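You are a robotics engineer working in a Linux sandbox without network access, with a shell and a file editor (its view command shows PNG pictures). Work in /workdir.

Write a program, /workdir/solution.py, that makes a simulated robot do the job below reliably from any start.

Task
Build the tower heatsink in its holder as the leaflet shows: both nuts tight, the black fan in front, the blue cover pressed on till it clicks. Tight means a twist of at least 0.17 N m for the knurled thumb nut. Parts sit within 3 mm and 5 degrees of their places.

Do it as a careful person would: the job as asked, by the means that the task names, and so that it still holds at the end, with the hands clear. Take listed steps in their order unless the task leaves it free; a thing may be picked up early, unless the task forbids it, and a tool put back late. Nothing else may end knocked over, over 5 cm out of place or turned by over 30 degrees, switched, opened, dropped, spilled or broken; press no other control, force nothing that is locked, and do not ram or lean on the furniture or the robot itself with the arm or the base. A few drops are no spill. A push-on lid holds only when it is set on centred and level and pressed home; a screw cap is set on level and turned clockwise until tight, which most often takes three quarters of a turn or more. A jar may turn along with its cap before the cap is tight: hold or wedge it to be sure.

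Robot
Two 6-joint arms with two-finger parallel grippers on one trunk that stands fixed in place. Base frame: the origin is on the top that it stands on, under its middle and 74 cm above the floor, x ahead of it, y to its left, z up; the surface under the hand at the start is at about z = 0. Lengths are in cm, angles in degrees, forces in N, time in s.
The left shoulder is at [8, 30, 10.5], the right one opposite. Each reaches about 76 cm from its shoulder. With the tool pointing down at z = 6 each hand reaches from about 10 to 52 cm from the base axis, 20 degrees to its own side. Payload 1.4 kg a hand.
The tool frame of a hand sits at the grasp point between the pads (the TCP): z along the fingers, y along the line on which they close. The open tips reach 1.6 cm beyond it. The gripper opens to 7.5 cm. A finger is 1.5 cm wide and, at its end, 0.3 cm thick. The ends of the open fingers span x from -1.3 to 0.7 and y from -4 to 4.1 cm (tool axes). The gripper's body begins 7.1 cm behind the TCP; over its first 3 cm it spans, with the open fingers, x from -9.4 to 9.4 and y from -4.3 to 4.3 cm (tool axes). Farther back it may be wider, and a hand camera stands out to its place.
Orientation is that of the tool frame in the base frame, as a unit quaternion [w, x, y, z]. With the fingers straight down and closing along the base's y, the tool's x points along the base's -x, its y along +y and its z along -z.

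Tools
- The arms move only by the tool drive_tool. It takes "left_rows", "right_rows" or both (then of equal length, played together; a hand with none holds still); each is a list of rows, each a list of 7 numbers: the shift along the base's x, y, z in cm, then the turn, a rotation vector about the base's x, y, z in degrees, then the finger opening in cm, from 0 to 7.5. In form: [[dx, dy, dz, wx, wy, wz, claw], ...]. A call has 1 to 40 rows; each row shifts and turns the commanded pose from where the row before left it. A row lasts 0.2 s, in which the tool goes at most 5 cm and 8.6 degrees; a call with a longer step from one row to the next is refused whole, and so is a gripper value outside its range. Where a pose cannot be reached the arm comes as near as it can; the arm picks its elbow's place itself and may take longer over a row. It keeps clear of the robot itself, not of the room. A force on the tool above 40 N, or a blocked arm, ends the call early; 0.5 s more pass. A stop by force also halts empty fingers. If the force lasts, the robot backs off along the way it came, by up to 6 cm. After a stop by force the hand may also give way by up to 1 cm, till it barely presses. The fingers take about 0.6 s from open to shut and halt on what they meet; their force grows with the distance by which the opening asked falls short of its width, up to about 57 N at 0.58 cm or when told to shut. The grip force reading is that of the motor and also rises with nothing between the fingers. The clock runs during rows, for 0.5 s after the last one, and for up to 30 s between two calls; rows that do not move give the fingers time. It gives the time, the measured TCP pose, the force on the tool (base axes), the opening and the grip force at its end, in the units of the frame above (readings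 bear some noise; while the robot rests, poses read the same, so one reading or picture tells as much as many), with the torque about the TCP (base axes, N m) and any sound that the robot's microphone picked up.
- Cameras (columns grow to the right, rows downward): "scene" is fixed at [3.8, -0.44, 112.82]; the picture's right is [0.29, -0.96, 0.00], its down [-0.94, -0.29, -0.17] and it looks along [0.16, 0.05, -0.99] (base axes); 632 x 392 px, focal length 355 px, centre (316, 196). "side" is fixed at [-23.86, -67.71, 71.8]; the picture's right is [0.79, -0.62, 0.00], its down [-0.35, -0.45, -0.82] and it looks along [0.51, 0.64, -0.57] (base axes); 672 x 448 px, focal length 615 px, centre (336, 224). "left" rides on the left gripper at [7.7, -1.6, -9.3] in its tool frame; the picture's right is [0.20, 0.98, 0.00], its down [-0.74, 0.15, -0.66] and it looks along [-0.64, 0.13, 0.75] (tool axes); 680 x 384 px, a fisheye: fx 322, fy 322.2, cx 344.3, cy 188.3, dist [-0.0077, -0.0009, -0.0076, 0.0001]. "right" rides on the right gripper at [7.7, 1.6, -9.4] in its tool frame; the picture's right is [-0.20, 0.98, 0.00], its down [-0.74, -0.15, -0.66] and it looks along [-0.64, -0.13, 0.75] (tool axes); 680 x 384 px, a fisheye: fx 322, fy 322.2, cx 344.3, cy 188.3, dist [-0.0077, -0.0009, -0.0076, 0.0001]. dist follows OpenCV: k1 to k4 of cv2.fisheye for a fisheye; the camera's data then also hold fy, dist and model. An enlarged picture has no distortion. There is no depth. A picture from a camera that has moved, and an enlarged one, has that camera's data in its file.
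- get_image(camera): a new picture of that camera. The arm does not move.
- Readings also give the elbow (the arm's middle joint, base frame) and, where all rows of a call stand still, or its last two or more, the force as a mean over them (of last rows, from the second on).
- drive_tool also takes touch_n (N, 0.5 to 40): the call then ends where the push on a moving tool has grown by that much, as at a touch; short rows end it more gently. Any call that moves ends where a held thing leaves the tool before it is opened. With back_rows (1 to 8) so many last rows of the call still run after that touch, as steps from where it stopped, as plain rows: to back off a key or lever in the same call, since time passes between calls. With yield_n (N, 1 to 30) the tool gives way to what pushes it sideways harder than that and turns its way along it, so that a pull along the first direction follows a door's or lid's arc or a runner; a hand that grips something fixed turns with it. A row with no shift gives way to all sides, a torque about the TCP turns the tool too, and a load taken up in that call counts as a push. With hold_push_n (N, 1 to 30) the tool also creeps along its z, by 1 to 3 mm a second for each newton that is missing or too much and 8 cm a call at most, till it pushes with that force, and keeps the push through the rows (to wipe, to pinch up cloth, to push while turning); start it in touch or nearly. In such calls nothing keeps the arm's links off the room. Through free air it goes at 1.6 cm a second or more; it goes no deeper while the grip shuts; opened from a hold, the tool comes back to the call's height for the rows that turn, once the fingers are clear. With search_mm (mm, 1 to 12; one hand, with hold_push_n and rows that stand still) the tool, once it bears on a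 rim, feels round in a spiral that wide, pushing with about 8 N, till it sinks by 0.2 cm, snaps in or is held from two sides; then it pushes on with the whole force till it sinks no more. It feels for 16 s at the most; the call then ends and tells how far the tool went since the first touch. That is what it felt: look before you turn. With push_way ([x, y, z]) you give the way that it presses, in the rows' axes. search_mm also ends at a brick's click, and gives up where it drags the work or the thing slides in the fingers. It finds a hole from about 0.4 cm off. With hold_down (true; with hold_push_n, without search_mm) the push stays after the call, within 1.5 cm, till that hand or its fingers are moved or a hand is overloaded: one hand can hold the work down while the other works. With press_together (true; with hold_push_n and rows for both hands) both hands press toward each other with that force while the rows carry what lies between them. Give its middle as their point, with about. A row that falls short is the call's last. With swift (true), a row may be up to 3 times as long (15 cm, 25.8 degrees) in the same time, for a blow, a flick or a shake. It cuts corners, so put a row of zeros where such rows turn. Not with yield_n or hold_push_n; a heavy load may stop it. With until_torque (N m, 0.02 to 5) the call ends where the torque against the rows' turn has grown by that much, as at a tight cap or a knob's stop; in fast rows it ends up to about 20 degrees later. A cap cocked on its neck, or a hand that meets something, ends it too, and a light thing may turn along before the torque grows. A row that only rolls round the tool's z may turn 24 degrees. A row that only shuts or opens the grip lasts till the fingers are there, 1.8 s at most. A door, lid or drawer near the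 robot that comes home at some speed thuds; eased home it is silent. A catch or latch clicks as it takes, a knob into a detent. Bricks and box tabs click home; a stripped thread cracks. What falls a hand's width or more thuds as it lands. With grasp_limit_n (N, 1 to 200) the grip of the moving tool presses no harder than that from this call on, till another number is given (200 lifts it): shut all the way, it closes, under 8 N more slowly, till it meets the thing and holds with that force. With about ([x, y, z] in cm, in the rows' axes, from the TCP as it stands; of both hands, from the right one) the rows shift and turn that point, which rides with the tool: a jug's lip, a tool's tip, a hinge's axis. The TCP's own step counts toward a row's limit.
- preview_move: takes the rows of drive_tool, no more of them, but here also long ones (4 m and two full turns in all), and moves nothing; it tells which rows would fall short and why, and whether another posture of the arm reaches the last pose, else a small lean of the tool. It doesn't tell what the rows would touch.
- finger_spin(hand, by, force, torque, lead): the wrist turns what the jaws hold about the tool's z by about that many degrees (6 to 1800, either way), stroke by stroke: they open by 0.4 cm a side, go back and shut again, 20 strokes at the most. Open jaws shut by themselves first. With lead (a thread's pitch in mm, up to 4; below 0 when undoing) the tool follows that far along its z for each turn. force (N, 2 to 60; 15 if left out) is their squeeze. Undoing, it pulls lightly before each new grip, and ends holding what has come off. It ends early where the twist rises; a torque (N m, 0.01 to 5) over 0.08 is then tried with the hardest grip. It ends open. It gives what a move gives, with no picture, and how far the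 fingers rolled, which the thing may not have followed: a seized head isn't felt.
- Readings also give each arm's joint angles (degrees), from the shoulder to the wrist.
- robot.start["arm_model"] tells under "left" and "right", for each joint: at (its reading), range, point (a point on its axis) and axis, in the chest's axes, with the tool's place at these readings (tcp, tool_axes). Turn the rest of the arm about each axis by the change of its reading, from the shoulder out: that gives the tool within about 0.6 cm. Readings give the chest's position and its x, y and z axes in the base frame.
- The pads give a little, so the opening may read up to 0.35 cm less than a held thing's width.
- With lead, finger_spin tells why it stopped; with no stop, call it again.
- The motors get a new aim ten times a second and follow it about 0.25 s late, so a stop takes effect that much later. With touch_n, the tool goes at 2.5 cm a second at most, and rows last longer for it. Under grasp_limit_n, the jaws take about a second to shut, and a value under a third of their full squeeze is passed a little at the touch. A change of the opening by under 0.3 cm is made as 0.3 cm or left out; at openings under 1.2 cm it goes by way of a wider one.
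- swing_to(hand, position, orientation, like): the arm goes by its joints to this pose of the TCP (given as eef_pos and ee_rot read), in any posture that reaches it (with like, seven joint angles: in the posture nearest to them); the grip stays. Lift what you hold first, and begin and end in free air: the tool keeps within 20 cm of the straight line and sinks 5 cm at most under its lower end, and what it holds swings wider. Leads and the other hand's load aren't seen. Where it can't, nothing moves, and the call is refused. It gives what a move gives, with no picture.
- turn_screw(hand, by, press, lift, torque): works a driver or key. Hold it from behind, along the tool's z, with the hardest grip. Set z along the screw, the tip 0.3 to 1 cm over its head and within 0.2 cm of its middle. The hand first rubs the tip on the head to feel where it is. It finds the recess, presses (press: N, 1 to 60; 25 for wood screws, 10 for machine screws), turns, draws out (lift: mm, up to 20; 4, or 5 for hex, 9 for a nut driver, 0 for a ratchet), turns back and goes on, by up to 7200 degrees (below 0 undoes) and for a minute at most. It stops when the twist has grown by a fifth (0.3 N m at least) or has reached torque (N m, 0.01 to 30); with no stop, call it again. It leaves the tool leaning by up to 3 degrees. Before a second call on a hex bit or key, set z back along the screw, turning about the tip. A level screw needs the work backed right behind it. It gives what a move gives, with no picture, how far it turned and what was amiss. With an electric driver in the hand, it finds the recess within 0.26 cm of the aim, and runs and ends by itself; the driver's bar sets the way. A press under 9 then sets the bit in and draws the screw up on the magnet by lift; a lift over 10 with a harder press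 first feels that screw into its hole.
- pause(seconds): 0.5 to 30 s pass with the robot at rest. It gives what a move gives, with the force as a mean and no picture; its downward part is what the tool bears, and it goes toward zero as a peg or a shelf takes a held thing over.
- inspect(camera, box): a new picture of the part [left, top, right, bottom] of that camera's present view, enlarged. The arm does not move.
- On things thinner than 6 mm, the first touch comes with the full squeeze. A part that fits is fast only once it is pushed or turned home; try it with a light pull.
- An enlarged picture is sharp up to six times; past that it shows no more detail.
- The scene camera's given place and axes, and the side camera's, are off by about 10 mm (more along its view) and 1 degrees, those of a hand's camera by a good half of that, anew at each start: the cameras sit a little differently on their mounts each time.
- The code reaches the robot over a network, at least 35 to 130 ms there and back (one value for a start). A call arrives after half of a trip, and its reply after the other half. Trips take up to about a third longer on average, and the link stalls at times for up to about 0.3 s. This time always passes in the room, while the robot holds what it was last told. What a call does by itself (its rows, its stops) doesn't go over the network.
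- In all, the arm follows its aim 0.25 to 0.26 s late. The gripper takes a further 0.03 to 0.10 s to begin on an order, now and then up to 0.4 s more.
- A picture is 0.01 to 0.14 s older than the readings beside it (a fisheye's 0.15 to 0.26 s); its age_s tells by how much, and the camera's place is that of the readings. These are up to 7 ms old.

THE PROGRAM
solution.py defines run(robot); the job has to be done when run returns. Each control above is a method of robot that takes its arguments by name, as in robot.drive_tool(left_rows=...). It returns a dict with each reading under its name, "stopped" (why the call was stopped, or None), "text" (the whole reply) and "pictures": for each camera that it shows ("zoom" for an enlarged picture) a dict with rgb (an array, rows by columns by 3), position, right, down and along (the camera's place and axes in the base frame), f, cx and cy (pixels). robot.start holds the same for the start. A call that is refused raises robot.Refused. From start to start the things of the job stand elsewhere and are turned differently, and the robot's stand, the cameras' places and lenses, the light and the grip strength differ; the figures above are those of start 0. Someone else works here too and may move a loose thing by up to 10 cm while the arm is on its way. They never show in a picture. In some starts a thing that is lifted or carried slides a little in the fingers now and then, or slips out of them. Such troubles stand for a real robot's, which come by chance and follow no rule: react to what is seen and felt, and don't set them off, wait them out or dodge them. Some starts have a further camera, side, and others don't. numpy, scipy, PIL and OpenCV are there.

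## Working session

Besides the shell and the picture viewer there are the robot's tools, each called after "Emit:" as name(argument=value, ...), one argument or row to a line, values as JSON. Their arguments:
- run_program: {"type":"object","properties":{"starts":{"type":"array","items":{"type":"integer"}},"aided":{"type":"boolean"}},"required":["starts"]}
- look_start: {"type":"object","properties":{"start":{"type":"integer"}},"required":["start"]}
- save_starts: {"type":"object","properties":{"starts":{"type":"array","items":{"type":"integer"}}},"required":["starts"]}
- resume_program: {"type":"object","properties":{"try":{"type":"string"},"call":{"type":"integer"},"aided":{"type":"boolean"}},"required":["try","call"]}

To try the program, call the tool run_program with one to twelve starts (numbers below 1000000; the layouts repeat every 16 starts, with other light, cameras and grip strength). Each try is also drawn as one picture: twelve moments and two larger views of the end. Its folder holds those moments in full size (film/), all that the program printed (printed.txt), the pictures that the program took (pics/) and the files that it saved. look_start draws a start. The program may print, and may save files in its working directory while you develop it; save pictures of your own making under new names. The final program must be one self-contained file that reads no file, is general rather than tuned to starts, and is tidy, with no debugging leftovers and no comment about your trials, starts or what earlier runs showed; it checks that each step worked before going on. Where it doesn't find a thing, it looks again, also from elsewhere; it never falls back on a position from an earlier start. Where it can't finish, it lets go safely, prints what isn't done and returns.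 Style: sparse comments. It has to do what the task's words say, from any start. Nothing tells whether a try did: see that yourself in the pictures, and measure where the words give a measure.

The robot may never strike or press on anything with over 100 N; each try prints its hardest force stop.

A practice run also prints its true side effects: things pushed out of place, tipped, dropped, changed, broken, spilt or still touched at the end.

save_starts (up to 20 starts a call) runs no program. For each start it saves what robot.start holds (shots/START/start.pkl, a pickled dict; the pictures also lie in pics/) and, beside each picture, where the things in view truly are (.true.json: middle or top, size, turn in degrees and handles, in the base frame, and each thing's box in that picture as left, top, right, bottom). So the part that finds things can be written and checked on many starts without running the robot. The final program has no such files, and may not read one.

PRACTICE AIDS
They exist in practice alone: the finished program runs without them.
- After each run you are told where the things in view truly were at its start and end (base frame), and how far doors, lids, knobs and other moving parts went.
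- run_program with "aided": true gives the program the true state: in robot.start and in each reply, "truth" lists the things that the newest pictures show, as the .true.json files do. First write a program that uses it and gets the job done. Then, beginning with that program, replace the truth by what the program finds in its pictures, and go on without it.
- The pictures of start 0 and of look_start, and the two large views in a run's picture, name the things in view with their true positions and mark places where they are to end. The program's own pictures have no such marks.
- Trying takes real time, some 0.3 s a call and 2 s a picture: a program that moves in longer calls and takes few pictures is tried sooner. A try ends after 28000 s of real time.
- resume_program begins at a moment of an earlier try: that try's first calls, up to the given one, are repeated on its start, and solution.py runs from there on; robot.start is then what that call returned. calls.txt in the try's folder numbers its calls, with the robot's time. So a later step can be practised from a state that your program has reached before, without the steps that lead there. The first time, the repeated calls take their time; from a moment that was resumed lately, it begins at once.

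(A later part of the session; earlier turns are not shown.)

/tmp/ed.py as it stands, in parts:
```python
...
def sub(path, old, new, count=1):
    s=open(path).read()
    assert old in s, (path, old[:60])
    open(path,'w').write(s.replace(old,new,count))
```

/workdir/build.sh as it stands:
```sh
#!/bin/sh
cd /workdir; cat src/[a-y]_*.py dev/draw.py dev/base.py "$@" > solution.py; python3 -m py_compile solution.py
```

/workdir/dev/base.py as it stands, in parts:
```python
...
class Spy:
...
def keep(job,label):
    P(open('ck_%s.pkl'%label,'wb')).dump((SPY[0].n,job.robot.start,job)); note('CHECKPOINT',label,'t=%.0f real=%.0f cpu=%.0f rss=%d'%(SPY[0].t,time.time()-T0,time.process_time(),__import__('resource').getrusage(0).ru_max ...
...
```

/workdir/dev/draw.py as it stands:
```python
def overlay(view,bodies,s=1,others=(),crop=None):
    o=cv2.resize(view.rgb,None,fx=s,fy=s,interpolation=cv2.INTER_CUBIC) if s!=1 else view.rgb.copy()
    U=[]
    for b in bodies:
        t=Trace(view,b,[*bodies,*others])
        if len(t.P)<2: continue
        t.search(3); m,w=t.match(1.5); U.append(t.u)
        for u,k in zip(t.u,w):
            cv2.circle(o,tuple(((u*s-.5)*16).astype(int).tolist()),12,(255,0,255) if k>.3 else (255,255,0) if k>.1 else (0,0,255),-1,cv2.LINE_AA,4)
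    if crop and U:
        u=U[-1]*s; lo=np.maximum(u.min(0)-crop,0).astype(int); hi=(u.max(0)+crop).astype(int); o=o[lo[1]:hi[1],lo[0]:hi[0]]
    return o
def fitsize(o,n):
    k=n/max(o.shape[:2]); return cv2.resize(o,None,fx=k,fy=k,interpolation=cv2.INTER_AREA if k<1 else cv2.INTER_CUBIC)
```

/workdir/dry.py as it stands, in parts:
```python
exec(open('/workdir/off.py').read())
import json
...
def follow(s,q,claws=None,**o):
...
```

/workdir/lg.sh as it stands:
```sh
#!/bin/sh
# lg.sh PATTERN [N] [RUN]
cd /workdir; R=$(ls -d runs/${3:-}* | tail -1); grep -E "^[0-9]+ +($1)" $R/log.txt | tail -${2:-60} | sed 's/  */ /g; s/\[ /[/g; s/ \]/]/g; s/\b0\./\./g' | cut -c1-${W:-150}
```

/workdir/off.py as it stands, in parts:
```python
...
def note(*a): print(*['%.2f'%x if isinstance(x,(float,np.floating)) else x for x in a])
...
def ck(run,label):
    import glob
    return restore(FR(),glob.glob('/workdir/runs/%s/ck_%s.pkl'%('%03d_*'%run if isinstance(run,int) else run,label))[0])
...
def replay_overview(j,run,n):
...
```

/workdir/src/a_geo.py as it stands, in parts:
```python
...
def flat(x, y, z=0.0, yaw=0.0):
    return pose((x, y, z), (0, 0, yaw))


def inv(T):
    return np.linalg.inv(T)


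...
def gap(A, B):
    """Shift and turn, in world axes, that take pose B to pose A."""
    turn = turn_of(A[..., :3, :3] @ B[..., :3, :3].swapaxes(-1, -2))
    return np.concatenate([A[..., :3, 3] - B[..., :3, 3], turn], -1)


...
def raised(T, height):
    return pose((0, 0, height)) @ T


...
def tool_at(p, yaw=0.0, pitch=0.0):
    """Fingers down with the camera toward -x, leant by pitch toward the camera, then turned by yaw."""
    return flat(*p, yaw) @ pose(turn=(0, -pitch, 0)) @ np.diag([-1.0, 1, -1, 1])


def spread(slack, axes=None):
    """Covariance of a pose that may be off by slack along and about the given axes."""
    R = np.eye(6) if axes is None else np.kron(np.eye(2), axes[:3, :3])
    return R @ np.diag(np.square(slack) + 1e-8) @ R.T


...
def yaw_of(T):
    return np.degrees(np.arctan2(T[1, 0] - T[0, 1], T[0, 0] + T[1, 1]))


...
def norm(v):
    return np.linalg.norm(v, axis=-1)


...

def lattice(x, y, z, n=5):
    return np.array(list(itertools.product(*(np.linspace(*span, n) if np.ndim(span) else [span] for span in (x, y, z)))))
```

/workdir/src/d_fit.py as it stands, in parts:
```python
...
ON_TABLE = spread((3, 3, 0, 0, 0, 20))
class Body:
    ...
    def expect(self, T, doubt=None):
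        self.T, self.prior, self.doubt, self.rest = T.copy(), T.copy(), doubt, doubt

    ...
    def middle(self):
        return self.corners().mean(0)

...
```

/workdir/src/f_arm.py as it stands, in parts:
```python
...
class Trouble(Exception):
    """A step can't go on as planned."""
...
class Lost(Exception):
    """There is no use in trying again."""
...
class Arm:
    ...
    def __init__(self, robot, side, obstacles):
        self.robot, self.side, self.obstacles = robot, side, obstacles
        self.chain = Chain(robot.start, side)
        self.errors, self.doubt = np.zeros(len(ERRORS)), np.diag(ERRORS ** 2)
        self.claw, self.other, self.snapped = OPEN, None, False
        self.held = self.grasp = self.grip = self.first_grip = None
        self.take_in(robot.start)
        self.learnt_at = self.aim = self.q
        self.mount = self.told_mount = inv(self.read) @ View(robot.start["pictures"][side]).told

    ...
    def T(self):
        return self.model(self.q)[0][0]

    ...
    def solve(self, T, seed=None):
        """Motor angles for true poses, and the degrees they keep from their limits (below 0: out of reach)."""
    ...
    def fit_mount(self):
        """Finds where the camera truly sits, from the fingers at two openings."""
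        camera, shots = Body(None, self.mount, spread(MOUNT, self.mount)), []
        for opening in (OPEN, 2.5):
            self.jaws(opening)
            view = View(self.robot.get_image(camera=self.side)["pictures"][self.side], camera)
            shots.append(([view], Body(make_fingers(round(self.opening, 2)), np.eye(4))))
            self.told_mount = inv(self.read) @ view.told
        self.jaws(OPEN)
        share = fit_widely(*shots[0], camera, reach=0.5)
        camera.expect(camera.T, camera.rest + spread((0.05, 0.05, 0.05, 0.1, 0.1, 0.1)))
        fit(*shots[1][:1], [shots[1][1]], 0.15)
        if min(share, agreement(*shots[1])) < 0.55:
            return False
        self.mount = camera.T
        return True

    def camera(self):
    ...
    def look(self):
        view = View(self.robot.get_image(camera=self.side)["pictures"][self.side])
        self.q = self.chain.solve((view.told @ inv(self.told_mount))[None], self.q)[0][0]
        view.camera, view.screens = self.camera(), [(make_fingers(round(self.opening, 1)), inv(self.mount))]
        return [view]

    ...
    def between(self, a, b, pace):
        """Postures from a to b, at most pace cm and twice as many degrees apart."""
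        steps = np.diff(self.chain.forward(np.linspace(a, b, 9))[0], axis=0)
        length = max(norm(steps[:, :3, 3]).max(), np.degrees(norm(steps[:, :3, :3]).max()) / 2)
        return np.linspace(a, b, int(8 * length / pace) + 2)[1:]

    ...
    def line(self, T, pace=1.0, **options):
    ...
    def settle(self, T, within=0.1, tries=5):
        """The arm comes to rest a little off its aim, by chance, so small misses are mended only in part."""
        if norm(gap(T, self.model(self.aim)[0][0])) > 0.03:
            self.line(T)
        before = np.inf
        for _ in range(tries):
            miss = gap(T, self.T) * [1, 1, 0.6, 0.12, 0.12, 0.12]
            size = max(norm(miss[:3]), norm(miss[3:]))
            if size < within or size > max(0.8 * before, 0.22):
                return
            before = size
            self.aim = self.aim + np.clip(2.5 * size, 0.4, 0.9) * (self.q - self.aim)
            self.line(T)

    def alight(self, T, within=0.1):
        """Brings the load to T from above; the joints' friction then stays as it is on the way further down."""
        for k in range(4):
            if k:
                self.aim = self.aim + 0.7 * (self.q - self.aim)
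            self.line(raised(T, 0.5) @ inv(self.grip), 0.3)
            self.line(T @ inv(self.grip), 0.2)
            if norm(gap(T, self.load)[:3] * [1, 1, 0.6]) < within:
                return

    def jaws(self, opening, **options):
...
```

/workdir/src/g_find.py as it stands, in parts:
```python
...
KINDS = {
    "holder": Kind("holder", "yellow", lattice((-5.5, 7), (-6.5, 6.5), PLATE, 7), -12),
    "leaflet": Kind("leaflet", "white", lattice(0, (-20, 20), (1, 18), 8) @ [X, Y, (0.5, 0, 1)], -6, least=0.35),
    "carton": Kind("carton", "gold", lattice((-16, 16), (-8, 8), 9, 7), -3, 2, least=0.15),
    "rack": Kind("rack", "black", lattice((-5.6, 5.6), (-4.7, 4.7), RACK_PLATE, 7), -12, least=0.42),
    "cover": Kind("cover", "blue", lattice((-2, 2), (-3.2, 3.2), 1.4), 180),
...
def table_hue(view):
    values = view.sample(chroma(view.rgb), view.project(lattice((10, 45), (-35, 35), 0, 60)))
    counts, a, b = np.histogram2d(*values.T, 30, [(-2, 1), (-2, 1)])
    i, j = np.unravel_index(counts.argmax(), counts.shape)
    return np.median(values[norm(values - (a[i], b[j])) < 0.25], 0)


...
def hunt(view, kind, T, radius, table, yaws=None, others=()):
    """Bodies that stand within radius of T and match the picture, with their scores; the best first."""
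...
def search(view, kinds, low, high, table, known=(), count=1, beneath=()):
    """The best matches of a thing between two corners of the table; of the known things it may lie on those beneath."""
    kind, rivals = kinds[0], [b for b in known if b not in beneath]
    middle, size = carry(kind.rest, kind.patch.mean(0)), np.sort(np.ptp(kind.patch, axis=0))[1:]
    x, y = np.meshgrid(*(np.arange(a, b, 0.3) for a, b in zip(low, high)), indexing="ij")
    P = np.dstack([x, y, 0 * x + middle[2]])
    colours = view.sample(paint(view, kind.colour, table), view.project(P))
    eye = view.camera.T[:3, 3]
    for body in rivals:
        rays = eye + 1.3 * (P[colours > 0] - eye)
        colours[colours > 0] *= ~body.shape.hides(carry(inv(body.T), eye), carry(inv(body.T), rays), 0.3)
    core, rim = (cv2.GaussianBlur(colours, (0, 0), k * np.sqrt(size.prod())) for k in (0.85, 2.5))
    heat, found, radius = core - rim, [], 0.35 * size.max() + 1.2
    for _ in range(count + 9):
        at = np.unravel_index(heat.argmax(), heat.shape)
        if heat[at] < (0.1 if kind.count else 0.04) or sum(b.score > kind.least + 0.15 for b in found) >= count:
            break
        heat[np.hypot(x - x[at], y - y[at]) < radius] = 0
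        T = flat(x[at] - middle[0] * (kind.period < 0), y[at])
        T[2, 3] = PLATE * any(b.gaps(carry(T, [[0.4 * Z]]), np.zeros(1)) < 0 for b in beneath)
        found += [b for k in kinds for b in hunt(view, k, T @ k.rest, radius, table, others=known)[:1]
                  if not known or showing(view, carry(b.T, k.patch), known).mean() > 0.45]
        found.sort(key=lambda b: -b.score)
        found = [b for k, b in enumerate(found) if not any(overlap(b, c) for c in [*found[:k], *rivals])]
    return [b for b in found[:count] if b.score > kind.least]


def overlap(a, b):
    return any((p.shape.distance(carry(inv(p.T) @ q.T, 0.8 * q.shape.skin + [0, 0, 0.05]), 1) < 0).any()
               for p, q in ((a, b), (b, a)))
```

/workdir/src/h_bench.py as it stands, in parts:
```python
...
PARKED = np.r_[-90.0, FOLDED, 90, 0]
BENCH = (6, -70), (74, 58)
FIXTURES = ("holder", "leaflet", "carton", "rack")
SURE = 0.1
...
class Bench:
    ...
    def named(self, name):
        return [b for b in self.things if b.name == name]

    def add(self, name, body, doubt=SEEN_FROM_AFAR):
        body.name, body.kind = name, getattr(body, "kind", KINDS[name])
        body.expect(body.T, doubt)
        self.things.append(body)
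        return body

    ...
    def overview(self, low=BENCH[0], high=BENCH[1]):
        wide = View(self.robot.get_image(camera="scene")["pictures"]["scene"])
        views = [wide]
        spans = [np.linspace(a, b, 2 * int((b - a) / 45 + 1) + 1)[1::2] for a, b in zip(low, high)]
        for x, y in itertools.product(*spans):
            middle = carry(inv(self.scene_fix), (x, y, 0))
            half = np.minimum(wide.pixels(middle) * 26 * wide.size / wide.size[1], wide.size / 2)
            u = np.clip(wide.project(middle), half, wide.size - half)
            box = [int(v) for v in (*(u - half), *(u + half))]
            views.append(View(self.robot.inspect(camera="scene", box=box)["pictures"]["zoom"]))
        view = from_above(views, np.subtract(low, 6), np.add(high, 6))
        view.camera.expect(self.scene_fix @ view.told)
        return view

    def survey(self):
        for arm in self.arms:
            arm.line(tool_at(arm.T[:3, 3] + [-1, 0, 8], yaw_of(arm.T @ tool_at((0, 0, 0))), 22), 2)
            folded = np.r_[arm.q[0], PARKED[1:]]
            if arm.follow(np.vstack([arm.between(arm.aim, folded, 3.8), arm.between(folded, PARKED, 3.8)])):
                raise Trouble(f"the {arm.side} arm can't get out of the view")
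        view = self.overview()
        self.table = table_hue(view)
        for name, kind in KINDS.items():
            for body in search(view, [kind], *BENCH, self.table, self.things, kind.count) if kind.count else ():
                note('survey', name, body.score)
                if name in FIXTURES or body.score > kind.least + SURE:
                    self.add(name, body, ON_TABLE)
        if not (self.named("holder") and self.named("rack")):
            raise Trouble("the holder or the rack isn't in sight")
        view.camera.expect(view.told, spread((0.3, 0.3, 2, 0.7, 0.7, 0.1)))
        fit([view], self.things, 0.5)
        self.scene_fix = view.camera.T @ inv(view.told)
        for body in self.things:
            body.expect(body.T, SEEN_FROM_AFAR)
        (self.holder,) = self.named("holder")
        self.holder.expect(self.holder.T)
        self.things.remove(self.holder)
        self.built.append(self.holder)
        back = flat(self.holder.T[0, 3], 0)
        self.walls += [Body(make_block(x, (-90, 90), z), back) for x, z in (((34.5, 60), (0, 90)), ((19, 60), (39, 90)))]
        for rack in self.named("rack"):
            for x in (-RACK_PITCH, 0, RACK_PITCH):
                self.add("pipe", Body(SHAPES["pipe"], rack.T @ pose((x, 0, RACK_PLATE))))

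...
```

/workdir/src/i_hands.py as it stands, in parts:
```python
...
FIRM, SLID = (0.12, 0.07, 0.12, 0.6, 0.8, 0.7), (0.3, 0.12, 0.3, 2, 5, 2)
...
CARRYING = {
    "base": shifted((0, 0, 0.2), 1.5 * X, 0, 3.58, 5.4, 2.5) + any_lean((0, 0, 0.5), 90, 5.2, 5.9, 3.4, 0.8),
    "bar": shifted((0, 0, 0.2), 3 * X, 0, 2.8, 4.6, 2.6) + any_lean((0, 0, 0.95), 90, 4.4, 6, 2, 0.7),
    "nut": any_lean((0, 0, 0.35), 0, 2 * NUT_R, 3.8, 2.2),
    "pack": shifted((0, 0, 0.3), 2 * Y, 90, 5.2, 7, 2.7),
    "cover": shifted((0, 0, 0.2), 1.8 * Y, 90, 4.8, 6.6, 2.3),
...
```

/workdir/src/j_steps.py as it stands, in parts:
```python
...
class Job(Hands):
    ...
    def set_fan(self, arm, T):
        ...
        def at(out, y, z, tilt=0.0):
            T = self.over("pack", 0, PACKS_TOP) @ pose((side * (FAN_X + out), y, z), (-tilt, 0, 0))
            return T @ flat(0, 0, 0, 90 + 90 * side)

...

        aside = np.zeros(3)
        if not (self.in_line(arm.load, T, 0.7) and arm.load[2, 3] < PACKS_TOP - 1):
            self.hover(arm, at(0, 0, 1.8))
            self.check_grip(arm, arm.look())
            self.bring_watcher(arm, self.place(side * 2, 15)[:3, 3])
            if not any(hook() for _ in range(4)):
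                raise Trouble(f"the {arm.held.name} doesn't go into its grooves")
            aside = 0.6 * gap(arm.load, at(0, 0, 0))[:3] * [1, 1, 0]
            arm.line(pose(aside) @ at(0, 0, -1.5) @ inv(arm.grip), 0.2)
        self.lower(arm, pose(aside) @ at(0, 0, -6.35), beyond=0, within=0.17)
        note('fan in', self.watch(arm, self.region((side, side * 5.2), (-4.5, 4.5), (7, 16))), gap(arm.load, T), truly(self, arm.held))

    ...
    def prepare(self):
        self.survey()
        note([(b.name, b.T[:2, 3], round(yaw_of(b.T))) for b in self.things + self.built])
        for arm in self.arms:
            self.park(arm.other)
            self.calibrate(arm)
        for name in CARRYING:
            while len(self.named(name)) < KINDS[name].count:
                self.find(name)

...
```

```bash
cd /workdir; cp -r src old/src_042; cat > /tmp/e.py <<'E'
exec(open('/workdir/ed.py').read())
f='/workdir/src/f_arm.py'
sub(f,'self.mount = self.told_mount = inv(','self.mount = inv(')
sub(f,'''            self.told_mount = inv(self.read) @ view.told
''','')
sub(f,'''        self.q = self.chain.solve((view.told @ inv(self.told_mount))[None], self.q)[0][0]
''','')
sub(f,'''        for k in range(4):
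            if k:
                self.aim = self.aim + 0.7 * (self.q - self.aim)
            self.line(raised(T, 0.5) @ inv(self.grip), 0.3)
            self.line(T @ inv(self.grip), 0.2)
            if norm(gap(T, self.load)[:3] * [1, 1, 0.6]) < within:
                return
''','''        before = np.inf
        for k in range(4):
            if k:
                self.aim = self.aim + 0.7 * (self.q - self.aim)
            self.line(raised(T, 0.5) @ inv(self.grip), 0.3)
            self.line(T @ inv(self.grip), 0.2)
            size = norm(gap(T, self.load)[:3] * [1, 1, 0.6])
            if size < within or size > max(0.8 * before, 0.22):
                return
            before = size
''')
f='/workdir/src/j_steps.py'
sub(f,'aside = 0.6 * gap(arm.load, at(0, 0, 0))[:3] * [1, 1, 0]','aside = side * 0.12 * X + 0.6 * gap(arm.load, at(0, 0, 0))[1] * Y')
f='/workdir/src/a_geo.py'
sub(f,'''def lattice(''','''def tiles(low, high, size):
    """The middles of tiles of at most this size that fill a rectangle."""
    return itertools.product(*(np.linspace(a, b, 2 * int((b - a) / size + 1) + 1)[1::2] for a, b in zip(low, high)))


def lattice(''')
f='/workdir/src/g_find.py'
sub(f,'''def overlap(a, b):''','''def sweep(view, kind, low, high, table):
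    """The best match, if any, of a large thing that stands between two corners of the table."""
    found = [b for x, y in tiles(low, high, 15) for b in hunt(view, kind, flat(x, y), 11, table) if b.score > kind.least]
    return sorted(found, key=lambda b: -b.score)[:1]


def overlap(a, b):''')
sub(f,'''        T = flat(x[at] - middle[0] * (kind.period < 0), y[at])
''','''        T = flat(x[at], y[at])
''')
f='/workdir/src/h_bench.py'
sub(f,'''        spans = [np.linspace(a, b, 2 * int((b - a) / 45 + 1) + 1)[1::2] for a, b in zip(low, high)]
        for x, y in itertools.product(*spans):
''','''        for x, y in tiles(low, high, 45):
''')
s=open(f).read()
a=s.index('    def survey(self):'); b=s.index('        view.camera.expect(view.told, spread((0.3')
s=s[:a]+'''    def stand_back(self):
        for arm in self.arms:
            arm.line(tool_at(arm.T[:3, 3] + [-1, 0, 8], yaw_of(arm.T @ tool_at((0, 0, 0))), 22), 2)
            folded = np.r_[arm.q[0], PARKED[1:]]
            if arm.follow(np.vstack([arm.between(arm.aim, folded, 3.8), arm.between(folded, PARKED, 3.8)])):
                raise Trouble(f"the {arm.side} arm can't get out of the view")

    def find_fixtures(self, view):
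        """Tells whether the holder, the leaflet behind it and the rack are in sight; cartons may stand to the sides."""
        self.table, self.things = table_hue(view), []
        for holder in search(view, [KINDS["holder"]], *BENCH, self.table):
            self.add("holder", holder, ON_TABLE)
            for name, low, high in (("leaflet", (8, -25), (35, 25)), ("carton", (-5, 35), (24, 64)),
                                    ("carton", (-5, -64), (24, -35))):
                for body in sweep(view, KINDS[name], holder.T[:2, 3] + low, holder.T[:2, 3] + high, self.table):
                    self.add(name, body, ON_TABLE)
        for rack in search(view, [KINDS["rack"]], *BENCH, self.table, self.things):
            self.add("rack", rack, ON_TABLE)
        return all(self.named(name) for name in ("holder", "leaflet", "rack"))

    def survey(self):
        view = next(filter(self.find_fixtures, (self.overview() for _ in range(3))), None)
        if not view:
            raise Lost("the holder, the leaflet or the rack isn't in sight")
        for name in CARRYING_ORDER:
            kind = KINDS[name]
            for body in search(view, [kind], *BENCH, self.table, self.things, kind.count):
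                if body.score > kind.least + SURE:
                    self.add(name, body, ON_TABLE)
        note('survey', *['%s %.2f' % (b.name, b.score) for b in self.things])
'''.replace('CARRYING_ORDER','LOOSE')+s[b:]
s=s.replace('FIXTURES = ("holder", "leaflet", "carton", "rack")','LOOSE = ("cover", "base", "nut", "pack", "bar", "black fan", "white fan")')
open(f,'w').write(s)
f='/workdir/src/j_steps.py'
sub(f,'''        self.survey()
''','''        self.stand_back()
        self.survey()
''')
sub(f,'for name in CARRYING:\n            while','for name in LOOSE:\n            while')
E
python3 /tmp/e.py; grep -n "FIXTURES\|told_mount" src/* dry.py d*.py dev/*; cat > dev/t4.py <<'E'
def run(robot):
    SPY[0]=robot=Spy(robot); j=Job(robot); tr=[]
    j.prepare(); keep(j,'step00')
E
./build.sh dev/t4.py; cat > d11.py <<'E'
exec(open('/workdir/off.py').read())
import sys
for run in sys.argv[1:]:
    j=ck(run,'step00'); j.scene_fix=np.eye(4); j.things=[]; j.built=[]; j.walls=[j.top]
    v=replay_overview(j,run,7); j.overview=lambda:v; t=time.time(); print(run,end=' ')
    j.survey(); h=j.holder.T[:2,3]
    print('   ',*['%s %s %.0f'%(b.name,b.T[:2,3]-h,yaw_of(b.T)) for b in j.things if b.name in('leaflet','carton','rack')],len(j.things),'%.0fs'%(time.time()-t))
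E
(python3 d11.py 042_start0 042_start3 042_start7 042_start14 042_start15 042_start4 040_start1 040_start5 > /tmp/o1 2>&1 &  python3 d11.py 041_start8 041_start9 041_start10 041_start11 041_start12 041_start13 039_start2 039_start6 > /tmp/o2 2>&1; wait); cat /tmp/o1 /tmp/o2 | sed 's/  */ /g'
```

```text
d9.py:5:        b=Arm(j.robot,a.side,None); s+=' %s %s'%(a.side[0],gap(a.told_mount,b.told_mount))
dev/t3.py:2:    SPY[0]=robot=Spy(robot); j=Job(robot); a=j.left; m0=a.told_mount
042_start0 survey holder 0.76 leaflet 0.64 carton 0.76 carton 0.68 rack 0.58 cover 0.83 base 0.69 nut 0.81 nut 0.78 pack 0.85 pack 0.83 pack 0.82 pack 0.82 bar 0.76 black fan 0.59 white fan 0.74
 leaflet [16.6 2.35] 0 carton [10.77 54.13] 0 carton [ 11.17 -49.01] 0 rack [ 7.46 29.03] 0 18 11s
042_start3 survey holder 0.62 leaflet 0.70 carton 0.62 carton 0.53 rack 0.59 cover 0.74 base 0.65 nut 0.80 nut 0.80 pack 0.83 pack 0.82 pack 0.82 pack 0.82 bar 0.68 black fan 0.57 white fan 0.69
 leaflet [15.71 -0.03] -2 carton [11.63 53.92] -1 carton [ 10.42 -49.06] -1 rack [ 7.82 28.89] -1 18 18s
042_start7 survey holder 0.71 leaflet 0.71 carton 0.56 carton 0.37 rack 0.69 cover 0.85 base 0.69 nut 0.86 nut 0.86 pack 0.90 pack 0.88 pack 0.87 pack 0.87 bar 0.78 black fan 0.63 white fan 0.77
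 leaflet [16.64 4.78] -1 carton [11.48 53.97] -0 carton [ 10.63 -49.09] -1 rack [ 7.76 29. ] -0 18 14s
042_start14 survey holder 0.75 leaflet 0.66 carton 0.55 carton 0.70 rack 0.59 cover 0.89 base 0.76 nut 0.85 nut 0.82 pack 0.83 pack 0.82 pack 0.82 pack 0.81 bar 0.76 black fan 0.58 white fan 0.78
 leaflet [14.56 4.27] -3 carton [11.43 53.71] -0 carton [ 10.56 -49.02] -0 rack [ 7.81 28.82] -1 18 17s
042_start15 survey holder 0.66 leaflet 0.77 carton 0.58 carton 0.65 rack 0.59 cover 0.70 base 0.63 nut 0.80 nut 0.78 pack 0.86 pack 0.86 pack 0.86 pack 0.85 bar 0.73 black fan 0.60 white fan 0.70
 leaflet [16.14 5.03] -0 carton [12.05 53.68] -1 carton [ 10.02 -49.3 ] -1 rack [ 8.08 28.79] -1 18 23s
042_start4 survey holder 0.75 leaflet 0.64 carton 0.74 carton 0.67 rack 0.57 cover 0.83 base 0.74 nut 0.78 nut 0.77 pack 0.85 pack 0.84 pack 0.84 pack 0.82 bar 0.84 black fan 0.68 white fan 0.76
 leaflet [16.14 4.07] 0 carton [10.92 54.06] 0 carton [ 11.05 -48.79] 0 rack [ 7.44 29.06] -1 18 19s
040_start1 survey holder 0.77 leaflet 0.73 carton 0.77 carton 0.52 rack 0.59 cover 0.85 base 0.77 nut 0.84 nut 0.81 pack 0.86 pack 0.86 pack 0.85 pack 0.83 bar 0.86 black fan 0.57 white fan 0.76
 leaflet [14.25 1.18] -2 carton [11.51 54.04] -0 carton [ 10.53 -48.97] -1 rack [ 7.77 29.04] -1 18 26s
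040_start5 survey holder 0.70 leaflet 0.57 carton 0.63 carton 0.58 rack 0.63 cover 0.83 base 0.76 nut 0.85 nut 0.85 pack 0.81 pack 0.79 pack 0.78 bar 0.75 black fan 0.61 white fan 0.65
 leaflet [15.09 16.3 ] -0 carton [10.98 53.98] 0 carton [ 11.01 -49.21] -0 rack [ 7.52 28.94] 0 17 26s
041_start8 survey holder 0.69 leaflet 0.59 carton 0.56 carton 0.56 rack 0.52 cover 0.81 base 0.71 nut 0.89 nut 0.88 pack 0.85 pack 0.84 pack 0.82 pack 0.82 bar 0.80 black fan 0.61 white fan 0.70
 leaflet [15.49 0.8 ] -2 carton [11.41 54.04] -0 carton [ 10.73 -49.18] -1 rack [ 7.87 28.91] -0 18 17s
041_start9 survey holder 0.75 leaflet 0.73 carton 0.63 carton 0.44 rack 0.55 cover 0.87 base 0.67 nut 0.85 nut 0.84 pack 0.83 pack 0.83 pack 0.83 pack 0.82 bar 0.82 black fan 0.61 white fan 0.78
 leaflet [16.4 5.14] -1 carton [11.1 54.16] -0 carton [ 10.94 -48.85] -0 rack [ 7.61 29.02] -0 18 15s
041_start10 survey holder 0.77 leaflet 0.80 carton 0.67 carton 0.69 rack 0.57 cover 0.89 base 0.67 nut 0.85 nut 0.81 pack 0.83 pack 0.82 pack 0.82 pack 0.77 bar 0.85 black fan 0.66 white fan 0.68
 leaflet [16.15 1.42] 0 carton [10.88 54.01] -0 carton [ 11.05 -49.08] 0 rack [ 7.45 28.96] 0 18 16s
041_start11 survey holder 0.78 leaflet 0.81 carton 0.69 carton 0.50 rack 0.58 cover 0.83 base 0.67 nut 0.84 nut 0.79 pack 0.89 pack 0.88 pack 0.88 pack 0.88 bar 0.87 black fan 0.67 white fan 0.74
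 leaflet [14.83 4.74] -2 carton [11.16 54.05] 0 carton [ 10.87 -49.12] -0 rack [ 7.58 28.94] -0 18 13s
041_start12 survey holder 0.68 leaflet 0.64 carton 0.62 carton 0.52 rack 0.66 cover 0.78 base 0.72 nut 0.78 nut 0.77 pack 0.88 pack 0.86 pack 0.86 pack 0.85 bar 0.75 black fan 0.65 white fan 0.74
 leaflet [14.26 0.65] 1 carton [10.1 54.39] 1 carton [ 11.84 -48.76] 1 rack [ 7.01 29.14] 1 18 17s
041_start13 survey holder 0.75 leaflet 0.71 carton 0.71 carton 0.69 rack 0.52 cover 0.86 base 0.69 nut 0.88 nut 0.86 pack 0.86 pack 0.83 pack 0.83 pack 0.81 bar 0.85 black fan 0.68 white fan 0.77
 leaflet [15.64 -0.94] 0 carton [10.38 54.16] 1 carton [ 11.54 -48.85] 0 rack [ 7.19 29.07] 1 18 21s
039_start2 survey holder 0.75 leaflet 0.78 carton 0.75 carton 0.66 rack 0.58 cover 0.86 base 0.69 nut 0.86 nut 0.85 pack 0.87 pack 0.86 pack 0.85 bar 0.72 black fan 0.57 white fan 0.79
 leaflet [16.91 6.52] -2 carton [11.69 53.93] -1 carton [ 10.37 -49.24] -1 rack [ 8.05 28.87] -1 17 27s
039_start6 survey holder 0.66 leaflet 0.63 carton 0.76 carton 0.53 rack 0.53 cover 0.87 base 0.68 nut 0.89 nut 0.89 pack 0.79 pack 0.76 pack 0.75 bar 0.73 black fan 0.65 white fan 0.62
 leaflet [16.57 2.56] 1 carton [10.39 53.89] 1 carton [ 11.6 -48.94] 0 rack [ 7.17 29.02] 0 17 24s
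```

```bash
cd /workdir; ./build.sh dev/t.py; cat > sum.sh <<'E'
#!/bin/sh
# sum.sh RUNNO : one block per start
cd /workdir; for r in runs/$1_*; do echo "== $r $(cat $r/printed.txt | tail -3 | cut -c1-150) | $(grep CHECKPOINT $r/log.txt | grep step | sed 's/.*t=\([0-9]*\).*/\1/' | tr '\n' ' ')"; grep -E "^[0-9]+ +(TROUBLE|STOP|HEARD|SLID|slipped|find|GAVE${2:+|$2})" $r/log.txt | sed 's/np.float64//g; s/array//g; s/\(\.[0-9][0-9]\)[0-9]*/\1/g; s/  */ /g; s/\b0\./\./g; s/stopped in row [0-9]* //; s/: the force on the tool passed its limit at//; s/(the readings.*//' | cut -c1-70 | tr '\n' ';' | cut -c1-${W:-900}; echo; done
E
chmod +x sum.sh
```

```text
(no output)
```

Emit:
run_program(
  starts=[16,17,18,21,22,23],
  aided=true,
)

```text
start 16: the program ran to its end; ended at 1468 s after 700 calls; force stops 0; side effects: none; picture: runs/044_start16/film.png
truly, at the start (base frame, cm): copper base block middle [20.2, 19.7, 1.6], turned 83.0 degrees; looped heat pipe middle [35.6, 23.5, 7.0], turned -90.0 degrees; looped heat pipe middle [39.4, 23.5, 7.0], turned -90.0 degrees; looped heat pipe middle [43.4, 23.5, 7.0], turned -90.0 degrees; clamp bar middle [57.2, 28.4, 0.9], turned -167.0 degrees; fin pack middle [25.2, -30.9, 1.0], turned 106.0 degrees; fin pack middle [8.5, -11.4, 1.0], turned 6.0 degrees; fin pack middle [53.1, -31.6, 1.0], turned -105.0 degrees; fin pack middle [21.5, -17.6, 1.0], turned -111.0 degrees; slide-on fan middle [37.9, -19.7, 4.2], turned 29.0 degrees; slide-on fan middle [38.3, -33.8, 4.2], turned -71.0 degrees; knurled thumb nut middle [14.6, 1.5, 0.7], turned 15.0 degrees; knurled thumb nut middle [24.0, 6.4, 0.7], turned -154.0 degrees; top cover middle [38.4, 11.3, 0.7], turned -107.0 degrees; carton middle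 [43.0, 48.5, 4.5], turned 0.0 degrees; carton middle [43.0, -54.5, 4.5], turned 0.0 degrees
truly, at the end (base frame, cm): copper base block middle [32.0, -5.5, 2.4], turned 89.0 degrees; looped heat pipe middle [33.5, -5.5, 7.6], turned -90.0 degrees; looped heat pipe middle [32.0, -5.5, 7.6], turned -90.0 degrees; looped heat pipe middle [30.5, -5.5, 7.6], turned -90.0 degrees; clamp bar middle [32.0, -5.5, 3.1], turned -92.0 degrees; fin pack middle [32.0, -5.5, 9.8], turned -90.0 degrees; fin pack middle [32.0, -5.5, 7.8], turned -90.0 degrees; fin pack middle [32.0, -5.5, 11.8], turned -90.0 degrees; fin pack middle [32.0, -5.5, 5.8], turned -90.0 degrees; slide-on fan middle [28.7, -5.5, 8.9], turned -90.0 degrees; slide-on fan middle [35.3, -5.6, 8.9], turned 90.0 degrees; knurled thumb nut middle [36.2, -5.6, 3.7], turned 29.0 degrees; knurled thumb nut middle [27.8, -5.4, 3.7], turned -171.0 degrees; top cover middle [32.0, -5.5, 13.5], turned -90.0 degrees; carton middle [43.0, -54.5, 4.5], turned 0.0 degrees; carton middle [43.0, 48.5, 4.5], turned 0.0 degrees
The heatsink is built.

start 17: the program ran to its end; ended at 1978 s after 926 calls; force stops 0; side effects: none; picture: runs/044_start17/film.png
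truly, at the start (base frame, cm): copper base block middle [63.6, 23.6, 1.6], turned 107.0 degrees; looped heat pipe middle [40.6, 18.5, 7.0], turned -90.0 degrees; looped heat pipe middle [44.4, 18.5, 7.0], turned -90.0 degrees; looped heat pipe middle [48.4, 18.5, 7.0], turned -90.0 degrees; clamp bar middle [18.1, 24.9, 0.9], turned -64.0 degrees; fin pack middle [21.7, -39.8, 1.0], turned 157.0 degrees; fin pack middle [18.3, -12.4, 1.0], turned -103.0 degrees; fin pack middle [36.0, -27.8, 1.0], turned 15.0 degrees; fin pack middle [35.6, -38.9, 1.0], turned -93.0 degrees; slide-on fan middle [46.7, -20.6, 4.2], turned 85.0 degrees; slide-on fan middle [52.4, -40.2, 4.2], turned 27.0 degrees; knurled thumb nut middle [24.2, 5.3, 0.7], turned -26.0 degrees; knurled thumb nut middle [22.8, -1.6, 0.7], turned -96.0 degrees; top cover middle [45.5, 6.0, 0.7], turned -72.0 degrees; carton middle [48.0, 43.5, 4.5], turned 0.0 degrees; tower heatsink leaflet middle [60.6, -9.4, 13.3], turned -91.0 degrees
truly, at the end (base frame, cm): copper base block middle [37.0, -10.5, 2.4], turned -91.0 degrees; looped heat pipe middle [38.5, -10.5, 7.6], turned -90.0 degrees; looped heat pipe middle [37.0, -10.5, 7.6], turned -90.0 degrees; looped heat pipe middle [35.5, -10.5, 7.6], turned -90.0 degrees; clamp bar middle [37.1, -10.5, 3.1], turned 90.0 degrees; fin pack middle [37.0, -10.5, 11.8], turned -90.0 degrees; fin pack middle [37.0, -10.5, 7.8], turned -90.0 degrees; fin pack middle [37.0, -10.5, 5.8], turned 90.0 degrees; fin pack middle [37.0, -10.5, 9.8], turned 90.0 degrees; slide-on fan middle [33.6, -10.5, 8.9], turned -90.0 degrees; slide-on fan middle [40.3, -10.5, 8.9], turned 90.0 degrees; knurled thumb nut middle [41.2, -10.5, 3.7], turned -176.0 degrees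; knurled thumb nut middle [32.8, -10.5, 3.7], turned -114.0 degrees; top cover middle [37.0, -10.5, 13.5], turned -90.0 degrees; carton middle [48.0, -59.5, 4.5], turned 0.0 degrees
The heatsink is built.

start 18: the program ran to its end; ended at 1938 s after 833 calls; force stops 0; side effects: none; picture: runs/044_start18/film.png
truly, at the start (base frame, cm): copper base block middle [25.8, 27.1, 1.6], turned 16.0 degrees; looped heat pipe middle [35.6, 23.5, 7.0], turned -90.0 degrees; looped heat pipe middle [39.4, 23.5, 7.0], turned -90.0 degrees; looped heat pipe middle [43.4, 23.5, 7.0], turned -90.0 degrees; clamp bar middle [49.4, 33.8, 0.9], turned 85.0 degrees; fin pack middle [17.7, -40.2, 1.0], turned -158.0 degrees; fin pack middle [9.2, 0.9, 1.0], turned 80.0 degrees; fin pack middle [41.0, -26.6, 1.0], turned 94.0 degrees; fin pack middle [9.8, -15.2, 1.0], turned 89.0 degrees; slide-on fan middle [30.0, -25.1, 4.2], turned 26.0 degrees; slide-on fan middle [33.2, -35.7, 4.2], turned -74.0 degrees; knurled thumb nut middle [15.4, 9.2, 0.7], turned -71.0 degrees; knurled thumb nut middle [19.0, -0.8, 0.7], turned -61.0 degrees; top cover middle [38.4, 8.2, 0.7], turned -92.0 degrees; carton middle [43.0, 48.5, 4.5], turned 0.0 degrees; carton middle [43.0, -54.5, 4.5], turned 0.0 degrees
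truly, at the end (base frame, cm): copper base block middle [32.0, -5.5, 2.4], turned -91.0 degrees; looped heat pipe middle [33.5, -5.5, 7.6], turned -90.0 degrees; looped heat pipe middle [32.0, -5.5, 7.6], turned -90.0 degrees; looped heat pipe middle [30.5, -5.5, 7.6], turned -90.0 degrees; clamp bar middle [32.0, -5.5, 3.1], turned -91.0 degrees; fin pack middle [32.0, -5.5, 11.8], turned -90.0 degrees; fin pack middle [32.0, -5.5, 7.8], turned 90.0 degrees; fin pack middle [32.0, -5.5, 5.8], turned 90.0 degrees; fin pack middle [32.0, -5.5, 9.8], turned 90.0 degrees; slide-on fan middle [28.7, -5.5, 8.9], turned -90.0 degrees; slide-on fan middle [35.4, -5.6, 8.9], turned 90.0 degrees; knurled thumb nut middle [36.2, -5.6, 3.7], turned -61.0 degrees; knurled thumb nut middle [27.8, -5.4, 3.7], turned -54.0 degrees; top cover middle [32.0, -5.5, 13.5], turned -90.0 degrees; carton middle [43.0, -54.5, 4.5], turned 0.0 degrees; carton middle [43.0, 48.5, 4.5], turned 0.0 degrees
The heatsink is built.

start 21: the program ran to its end; ended at 1652 s after 818 calls; force stops 0; side effects: none; picture: runs/044_start21/film.png
truly, at the start (base frame, cm): copper base block middle [28.4, 21.2, 1.6], turned 15.0 degrees; looped heat pipe middle [40.6, 18.5, 7.0], turned -90.0 degrees; looped heat pipe middle [44.4, 18.5, 7.0], turned -90.0 degrees; looped heat pipe middle [48.4, 18.5, 7.0], turned -90.0 degrees; clamp bar middle [16.1, 10.1, 0.9], turned 136.0 degrees; fin pack middle [33.0, -32.5, 1.0], turned 0.0 degrees; fin pack middle [20.6, -37.5, 1.0], turned 14.0 degrees; fin pack middle [62.2, -35.4, 1.0], turned -54.0 degrees; fin pack middle [35.9, -42.5, 1.0], turned 137.0 degrees; slide-on fan middle [46.7, -15.3, 4.2], turned 67.0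 degrees; slide-on fan middle [47.1, -36.1, 4.2], turned -93.0 degrees; knurled thumb nut middle [24.4, 3.7, 0.7], turned -83.0 degrees; knurled thumb nut middle [29.3, 5.9, 0.7], turned -110.0 degrees; top cover middle [40.1, 5.9, 0.7], turned 33.0 degrees; carton middle [48.0, 43.5, 4.5], turned 0.0 degrees; carton middle [48.0, -59.5, 4.5], turned 0.0 degrees
truly, at the end (base frame, cm): copper base block middle [37.0, -10.5, 2.4], turned -91.0 degrees; looped heat pipe middle [38.5, -10.5, 7.6], turned -90.0 degrees; looped heat pipe middle [37.0, -10.5, 7.6], turned -90.0 degrees; looped heat pipe middle [35.5, -10.5, 7.6], turned -90.0 degrees; clamp bar middle [37.1, -10.4, 3.1], turned 89.0 degrees; fin pack middle [37.0, -10.5, 5.8], turned 90.0 degrees; fin pack middle [37.0, -10.5, 7.8], turned 90.0 degrees; fin pack middle [37.0, -10.5, 11.8], turned 90.0 degrees; fin pack middle [37.0, -10.5, 9.8], turned -90.0 degrees; slide-on fan middle [33.6, -10.5, 8.9], turned -90.0 degrees; slide-on fan middle [40.3, -10.5, 8.9], turned 90.0 degrees; knurled thumb nut middle [41.2, -10.6, 3.7], turned -86.0 degrees; knurled thumb nut middle [32.8, -10.4, 3.7], turned 72.0 degrees; top cover middle [37.0, -10.5, 13.5], turned 90.0 degrees
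The heatsink is built.

start 22: the program ran to its end; ended at 1333 s after 592 calls; force stops 0; side effects: none; picture: runs/044_start22/film.png
truly, at the start (base frame, cm): copper base block middle [24.9, -4.5, 1.6], turned -156.0 degrees; looped heat pipe middle [40.6, 18.5, 7.0], turned -90.0 degrees; looped heat pipe middle [44.4, 18.5, 7.0], turned -90.0 degrees; looped heat pipe middle [48.4, 18.5, 7.0], turned -90.0 degrees; clamp bar middle [26.7, 15.5, 0.9], turned -97.0 degrees; fin pack middle [20.5, -32.8, 1.0], turned -55.0 degrees; fin pack middle [23.7, -46.7, 1.0], turned -26.0 degrees; fin pack middle [18.7, -16.4, 1.0], turned -144.0 degrees; fin pack middle [39.2, -41.4, 1.0], turned 161.0 degrees; slide-on fan middle [45.5, -24.5, 4.2], turned -117.0 degrees; slide-on fan middle [53.4, -37.2, 4.2], turned 88.0 degrees; knurled thumb nut middle [23.9, 4.3, 0.7], turned -84.0 degrees; knurled thumb nut middle [36.3, 7.2, 0.7], turned -71.0 degrees; top cover middle [47.9, -1.2, 0.7], turned -81.0 degrees; carton middle [48.0, 43.5, 4.5], turned 0.0 degrees; tower heatsink leaflet middle [63.0, -8.1, 13.3], turned -90.0 degrees
truly, at the end (base frame, cm): copper base block middle [37.0, -10.5, 2.4], turned 89.0 degrees; looped heat pipe middle [38.5, -10.5, 7.6], turned -90.0 degrees; looped heat pipe middle [37.0, -10.5, 7.6], turned -90.0 degrees; looped heat pipe middle [35.5, -10.5, 7.6], turned -90.0 degrees; clamp bar middle [37.0, -10.4, 3.1], turned 89.0 degrees; fin pack middle [20.5, -32.8, 1.0], turned -55.0 degrees; fin pack middle [23.7, -46.7, 1.0], turned -26.0 degrees; fin pack middle [18.9, -16.4, 1.0], turned -144.0 degrees; fin pack middle [39.2, -41.4, 1.0], turned 161.0 degrees; slide-on fan middle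 [45.5, -24.5, 4.2], turned -117.0 degrees; slide-on fan middle [53.4, -37.2, 4.2], turned 88.0 degrees; knurled thumb nut middle [41.2, -10.6, 3.7], turned -73.0 degrees; knurled thumb nut middle [32.8, -10.4, 3.7], turned -100.0 degrees; top cover middle [47.9, -1.2, 0.7], turned -81.0 degrees
Stopped: the right arm can't reach its goal. Not done: the fin packs, the white fan, the black fan, the cover, pressing the cover on

start 23: the program ran to its end; ended at 1670 s after 786 calls; force stops 0; side effects: none; picture: runs/044_start23/film.png
truly, at the start (base frame, cm): copper base block middle [15.3, -6.5, 1.6], turned 46.0 degrees; looped heat pipe middle [40.6, 18.5, 7.0], turned -90.0 degrees; looped heat pipe middle [44.4, 18.5, 7.0], turned -90.0 degrees; looped heat pipe middle [48.4, 18.5, 7.0], turned -90.0 degrees; clamp bar middle [31.9, 27.8, 0.9], turned 112.0 degrees; fin pack middle [58.9, -37.7, 1.0], turned 169.0 degrees; fin pack middle [32.6, -41.4, 1.0], turned -38.0 degrees; fin pack middle [22.1, -23.6, 1.0], turned 21.0 degrees; fin pack middle [17.2, -35.1, 1.0], turned 82.0 degrees; slide-on fan middle [43.8, -24.1, 4.2], turned -97.0 degrees; slide-on fan middle [43.1, -40.8, 4.2], turned -111.0 degrees; knurled thumb nut middle [25.9, -0.1, 0.7], turned -176.0 degrees; knurled thumb nut middle [34.1, 7.7, 0.7], turned 137.0 degrees; top cover middle [46.0, 6.2, 0.7], turned -80.0 degrees; carton middle [48.0, 43.5, 4.5], turned 0.0 degrees; carton middle [48.0, -59.5, 4.5], turned 0.0 degrees
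truly, at the end (base frame, cm): copper base block middle [37.0, -10.5, 2.4], turned 89.0 degrees; looped heat pipe middle [38.5, -10.5, 7.6], turned -90.0 degrees; looped heat pipe middle [37.0, -10.5, 7.6], turned -90.0 degrees; looped heat pipe middle [35.5, -10.5, 7.6], turned -90.0 degrees; clamp bar middle [36.9, -10.5, 3.1], turned 89.0 degrees; fin pack middle [37.0, -10.5, 11.8], turned -90.0 degrees; fin pack middle [37.0, -10.5, 7.8], turned 90.0 degrees; fin pack middle [37.0, -10.5, 5.8], turned 90.0 degrees; fin pack middle [37.0, -10.5, 9.8], turned -90.0 degrees; slide-on fan middle [33.6, -10.6, 8.9], turned -90.0 degrees; slide-on fan middle [40.3, -10.6, 8.9], turned 90.0 degrees; knurled thumb nut middle [32.8, -10.5, 3.7], turned 161.0 degrees; top cover middle [37.0, -10.5, 13.5], turned -90.0 degrees; carton middle [48.0, 43.5, 4.5], turned 0.0 degrees; carton middle [48.0, -59.5, 4.5], turned 0.0 degrees
The heatsink is built.
```

```bash
cd /workdir; ./sum.sh 044; W=200 ./lg.sh "." 45 044_start22
```

```text
== runs/044_start16 The heatsink is built. | 83 126 164 203 242 341 635 932 976 1034 1082 1159 1252 1358 1445 1462 
698 HEARD snap;

== runs/044_start17 The heatsink is built. | 85 175 224 269 314 406 744 1142 1204 1244 1295 1426 1579 1901 1955 1973 
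610 STOP (right hand): the held thing left the tool; the commanded pos;610 TROUBLE the pack slipped out of the fingers;612 slipped at [ 26.47 -33.52 5.56];619 find pack;627 find pack ((.90), ([ 24.96, -36.44]));685 STOP (right hand): the held thing left the tool; the commanded pos;685 TROUBLE the white fan slipped out of the fingers;687 slipped at [ 46.07 -37.27 9.17];694 find white fan;702 find white fan ((.72), ([ 48.86, -37.82]));796 SLID;812 STOP (left hand): the held thing left the tool; the commanded pose;812 TROUBLE the black fan slipped out of the fingers;814 slipped at [17.06 1.78 3.06];821 find black fan ((.49), ([ 12.08, -29.54]));821 find black fan;829 find black fan ((.60), ([16.56, 1.99]));924 HEARD snap;

== runs/044_start18 The heatsink is built. | 322 382 429 470 520 611 907 1204 1247 1330 1524 1569 1645 1823 1910 1932 
49 find pack ((.50), ([38.77, 17.15]));54 find pack;62 find pack ((.51), ([ 32.94, -24.96]));66 find pack;68 find pack;70 find pack ((.81), ([ 17.55, -40.67]));77 find black fan;85 find black fan ((.52), ([ 29.99, -25.47]));563 STOP (left hand): the held thing left the tool; the commanded pose;563 TROUBLE the pack slipped out of the fingers;565 slipped at [ 9.72 -15.76 3.03];572 find pack ((.52), ([39.25, 17.16]));576 find pack;584 find pack ((.86), ([ 8.74, -15.52]));599 SLID;672 SLID;710 STOP (right hand): the held thing left the tool; the commanded pos;710 TROUBLE the black fan slipped out of the fingers;712 slipped at [ 30.25 -25.65 3.49];719 find black fan ((.50), ([ 30.15, -25.73]));788 SLID;806 SLID;831 HEARD snap;

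== runs/044_start21 The heatsink is built. | 81 129 177 226 266 402 795 1200 1247 1290 1341 1390 1508 1572 1623 1646 
816 HEARD snap;

== runs/044_start22 Stopped: the right arm can't reach its goal. Not done: the fin packs, the white fan, the black fan, the cover, pressing the cover on | 79 128 178 220 267 348 671 1039 
82 SLID;115 SLID;143 SLID;181 SLID;491 STOP (left hand): the held thing left the tool; the commanded pose;491 TROUBLE the pack slipped out of the fingers;493 slipped at [ 19.51 -16.2 3.31];500 find pack ((.50), ([ 6.7 , 35.36]));500 find pack;508 find pack ((.88), ([ 19.49, -16.01]));553 STOP (left hand): the held thing left the tool; the commanded pose;553 TROUBLE the pack slipped out of the fingers;555 slipped at [ 19.75 -16.11 3.55];562 find pack ((.57), ([ 7.2, -21.9]));566 find pack ((.56), ([ 6.72, -53.41]));571 find pack ((.50), ([ 6.69, 35.36]));579 find pack ((.88), ([ 19.53, -16.04]));586 TROUBLE the right arm can't reach its goal;587 TROUBLE the right arm can't reach its goal;588 TROUBLE the right arm can't reach its goal;589 TROUBLE the right arm can't reach its goal;590 TROUBLE the right arm can't reach its goal;591 TROUBLE the right arm can't reach its goal;591 GAVE UP the 

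== runs/044_start23 The heatsink is built. | 77 129 172 218 269 361 671 966 1043 1097 1176 1219 1523 1593 1642 1665 
600 STOP (right hand): the held thing left the tool; the commanded pos;600 TROUBLE the white fan slipped out of the fingers;602 slipped at [16.74 .56 2.64];609 find white fan;617 find white fan ((.73), ([17.44, 1.84]));635 STOP (left hand): the held thing left the tool; the commanded pose;635 TROUBLE the white fan slipped out of the fingers;637 slipped at [20.84 2.03 4.78];644 find white fan ((.75), ([23.02, .97]));683 SLID;784 HEARD snap;

477 rrt 3 2.20
480 study pack .83 .83 [-.19 -.07 -. -. . .24]
480 relay pack left 1.02 0 [20.82 -2.73 .] [. . 120.] True 90 25
484 study pack .89 .89 [.18 .06 . -. . .01]
486 study pack .90 .90 [.04 -.01 -. -. . -.2]
489 grasp miss [-.02 .01 -.04 -.02 -.45 -.37]
490 width 5.11 5.20
491 STOP stopped in row 7 (left hand): the held thing left the tool; the commanded pose is now the measured one
491 TROUBLE the pack slipped out of the fingers
493 slipped at [19.51 -16.2 3.31]
500 find pack (np.float64(.5014755858528923), array([6.7 , 35.36]))
500 find pack
508 find pack (np.float64(.8880930375733558), array([19.49, -16.01]))
512 examine pack 0:.86 0:.82 2:.46 2:.39 2:.39 2:.34 1:.29 1:.27
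516 study pack .85 .85 [-.02 -.05 . -. -. .03]
521 study pack .87 .87 [.06 -. . -. -. -.14]
525 grasp miss [.12 -.04 -2.16 -.02 .2 .09]
526 width .00 5.20
532 study pack .85 .85 [-.01 .05 . . -. .22]
536 study pack .87 .87 [.06 -.01 . . -. -.16]
539 grasp miss [.09 -. -2.36 .13 -. -.19]
540 width .00 5.20
542 relay pack left 1.02 0 [20.82 -2.73 .] [. . 120.] True 90 25
546 study pack .92 .92 [.1 .05 . -. . .03]
549 study pack .90 .90 [-.03 -.02 -. . . -.11]
551 grasp miss [-.06 .14 .04 -.21 .19 .11]
552 width 5.11 5.20
553 STOP stopped in row 7 (left hand): the held thing left the tool; the commanded pose is now the measured one
553 TROUBLE the pack slipped out of the fingers
555 slipped at [19.75 -16.11 3.55]
562 find pack (np.float64(.5794243186471585), array([7.2, -21.9]))
566 examine pack 2:.36 2:.36 2:.33 2:.32 0:.29 0:.27 0:.27 0:.27
566 find pack (np.float64(.566330315538747), array([6.72, -53.41]))
571 examine pack
571 find pack (np.float64(.5028575931866666), array([6.69, 35.36]))
579 find pack (np.float64(.8891843604167583), array([19.53, -16.04]))
584 examine pack 0:.86 0:.82 2:.46 2:.45 2:.40 2:.34 1:.28 1:.27
586 TROUBLE the right arm can't reach its goal
587 TROUBLE the right arm can't reach its goal
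588 TROUBLE the right arm can't reach its goal
589 TROUBLE the right arm can't reach its goal
590 TROUBLE the right arm can't reach its goal
590 rrt 0 2.20
591 TROUBLE the right arm can't reach its goal
591 GAVE UP the right arm can't reach its goal
```

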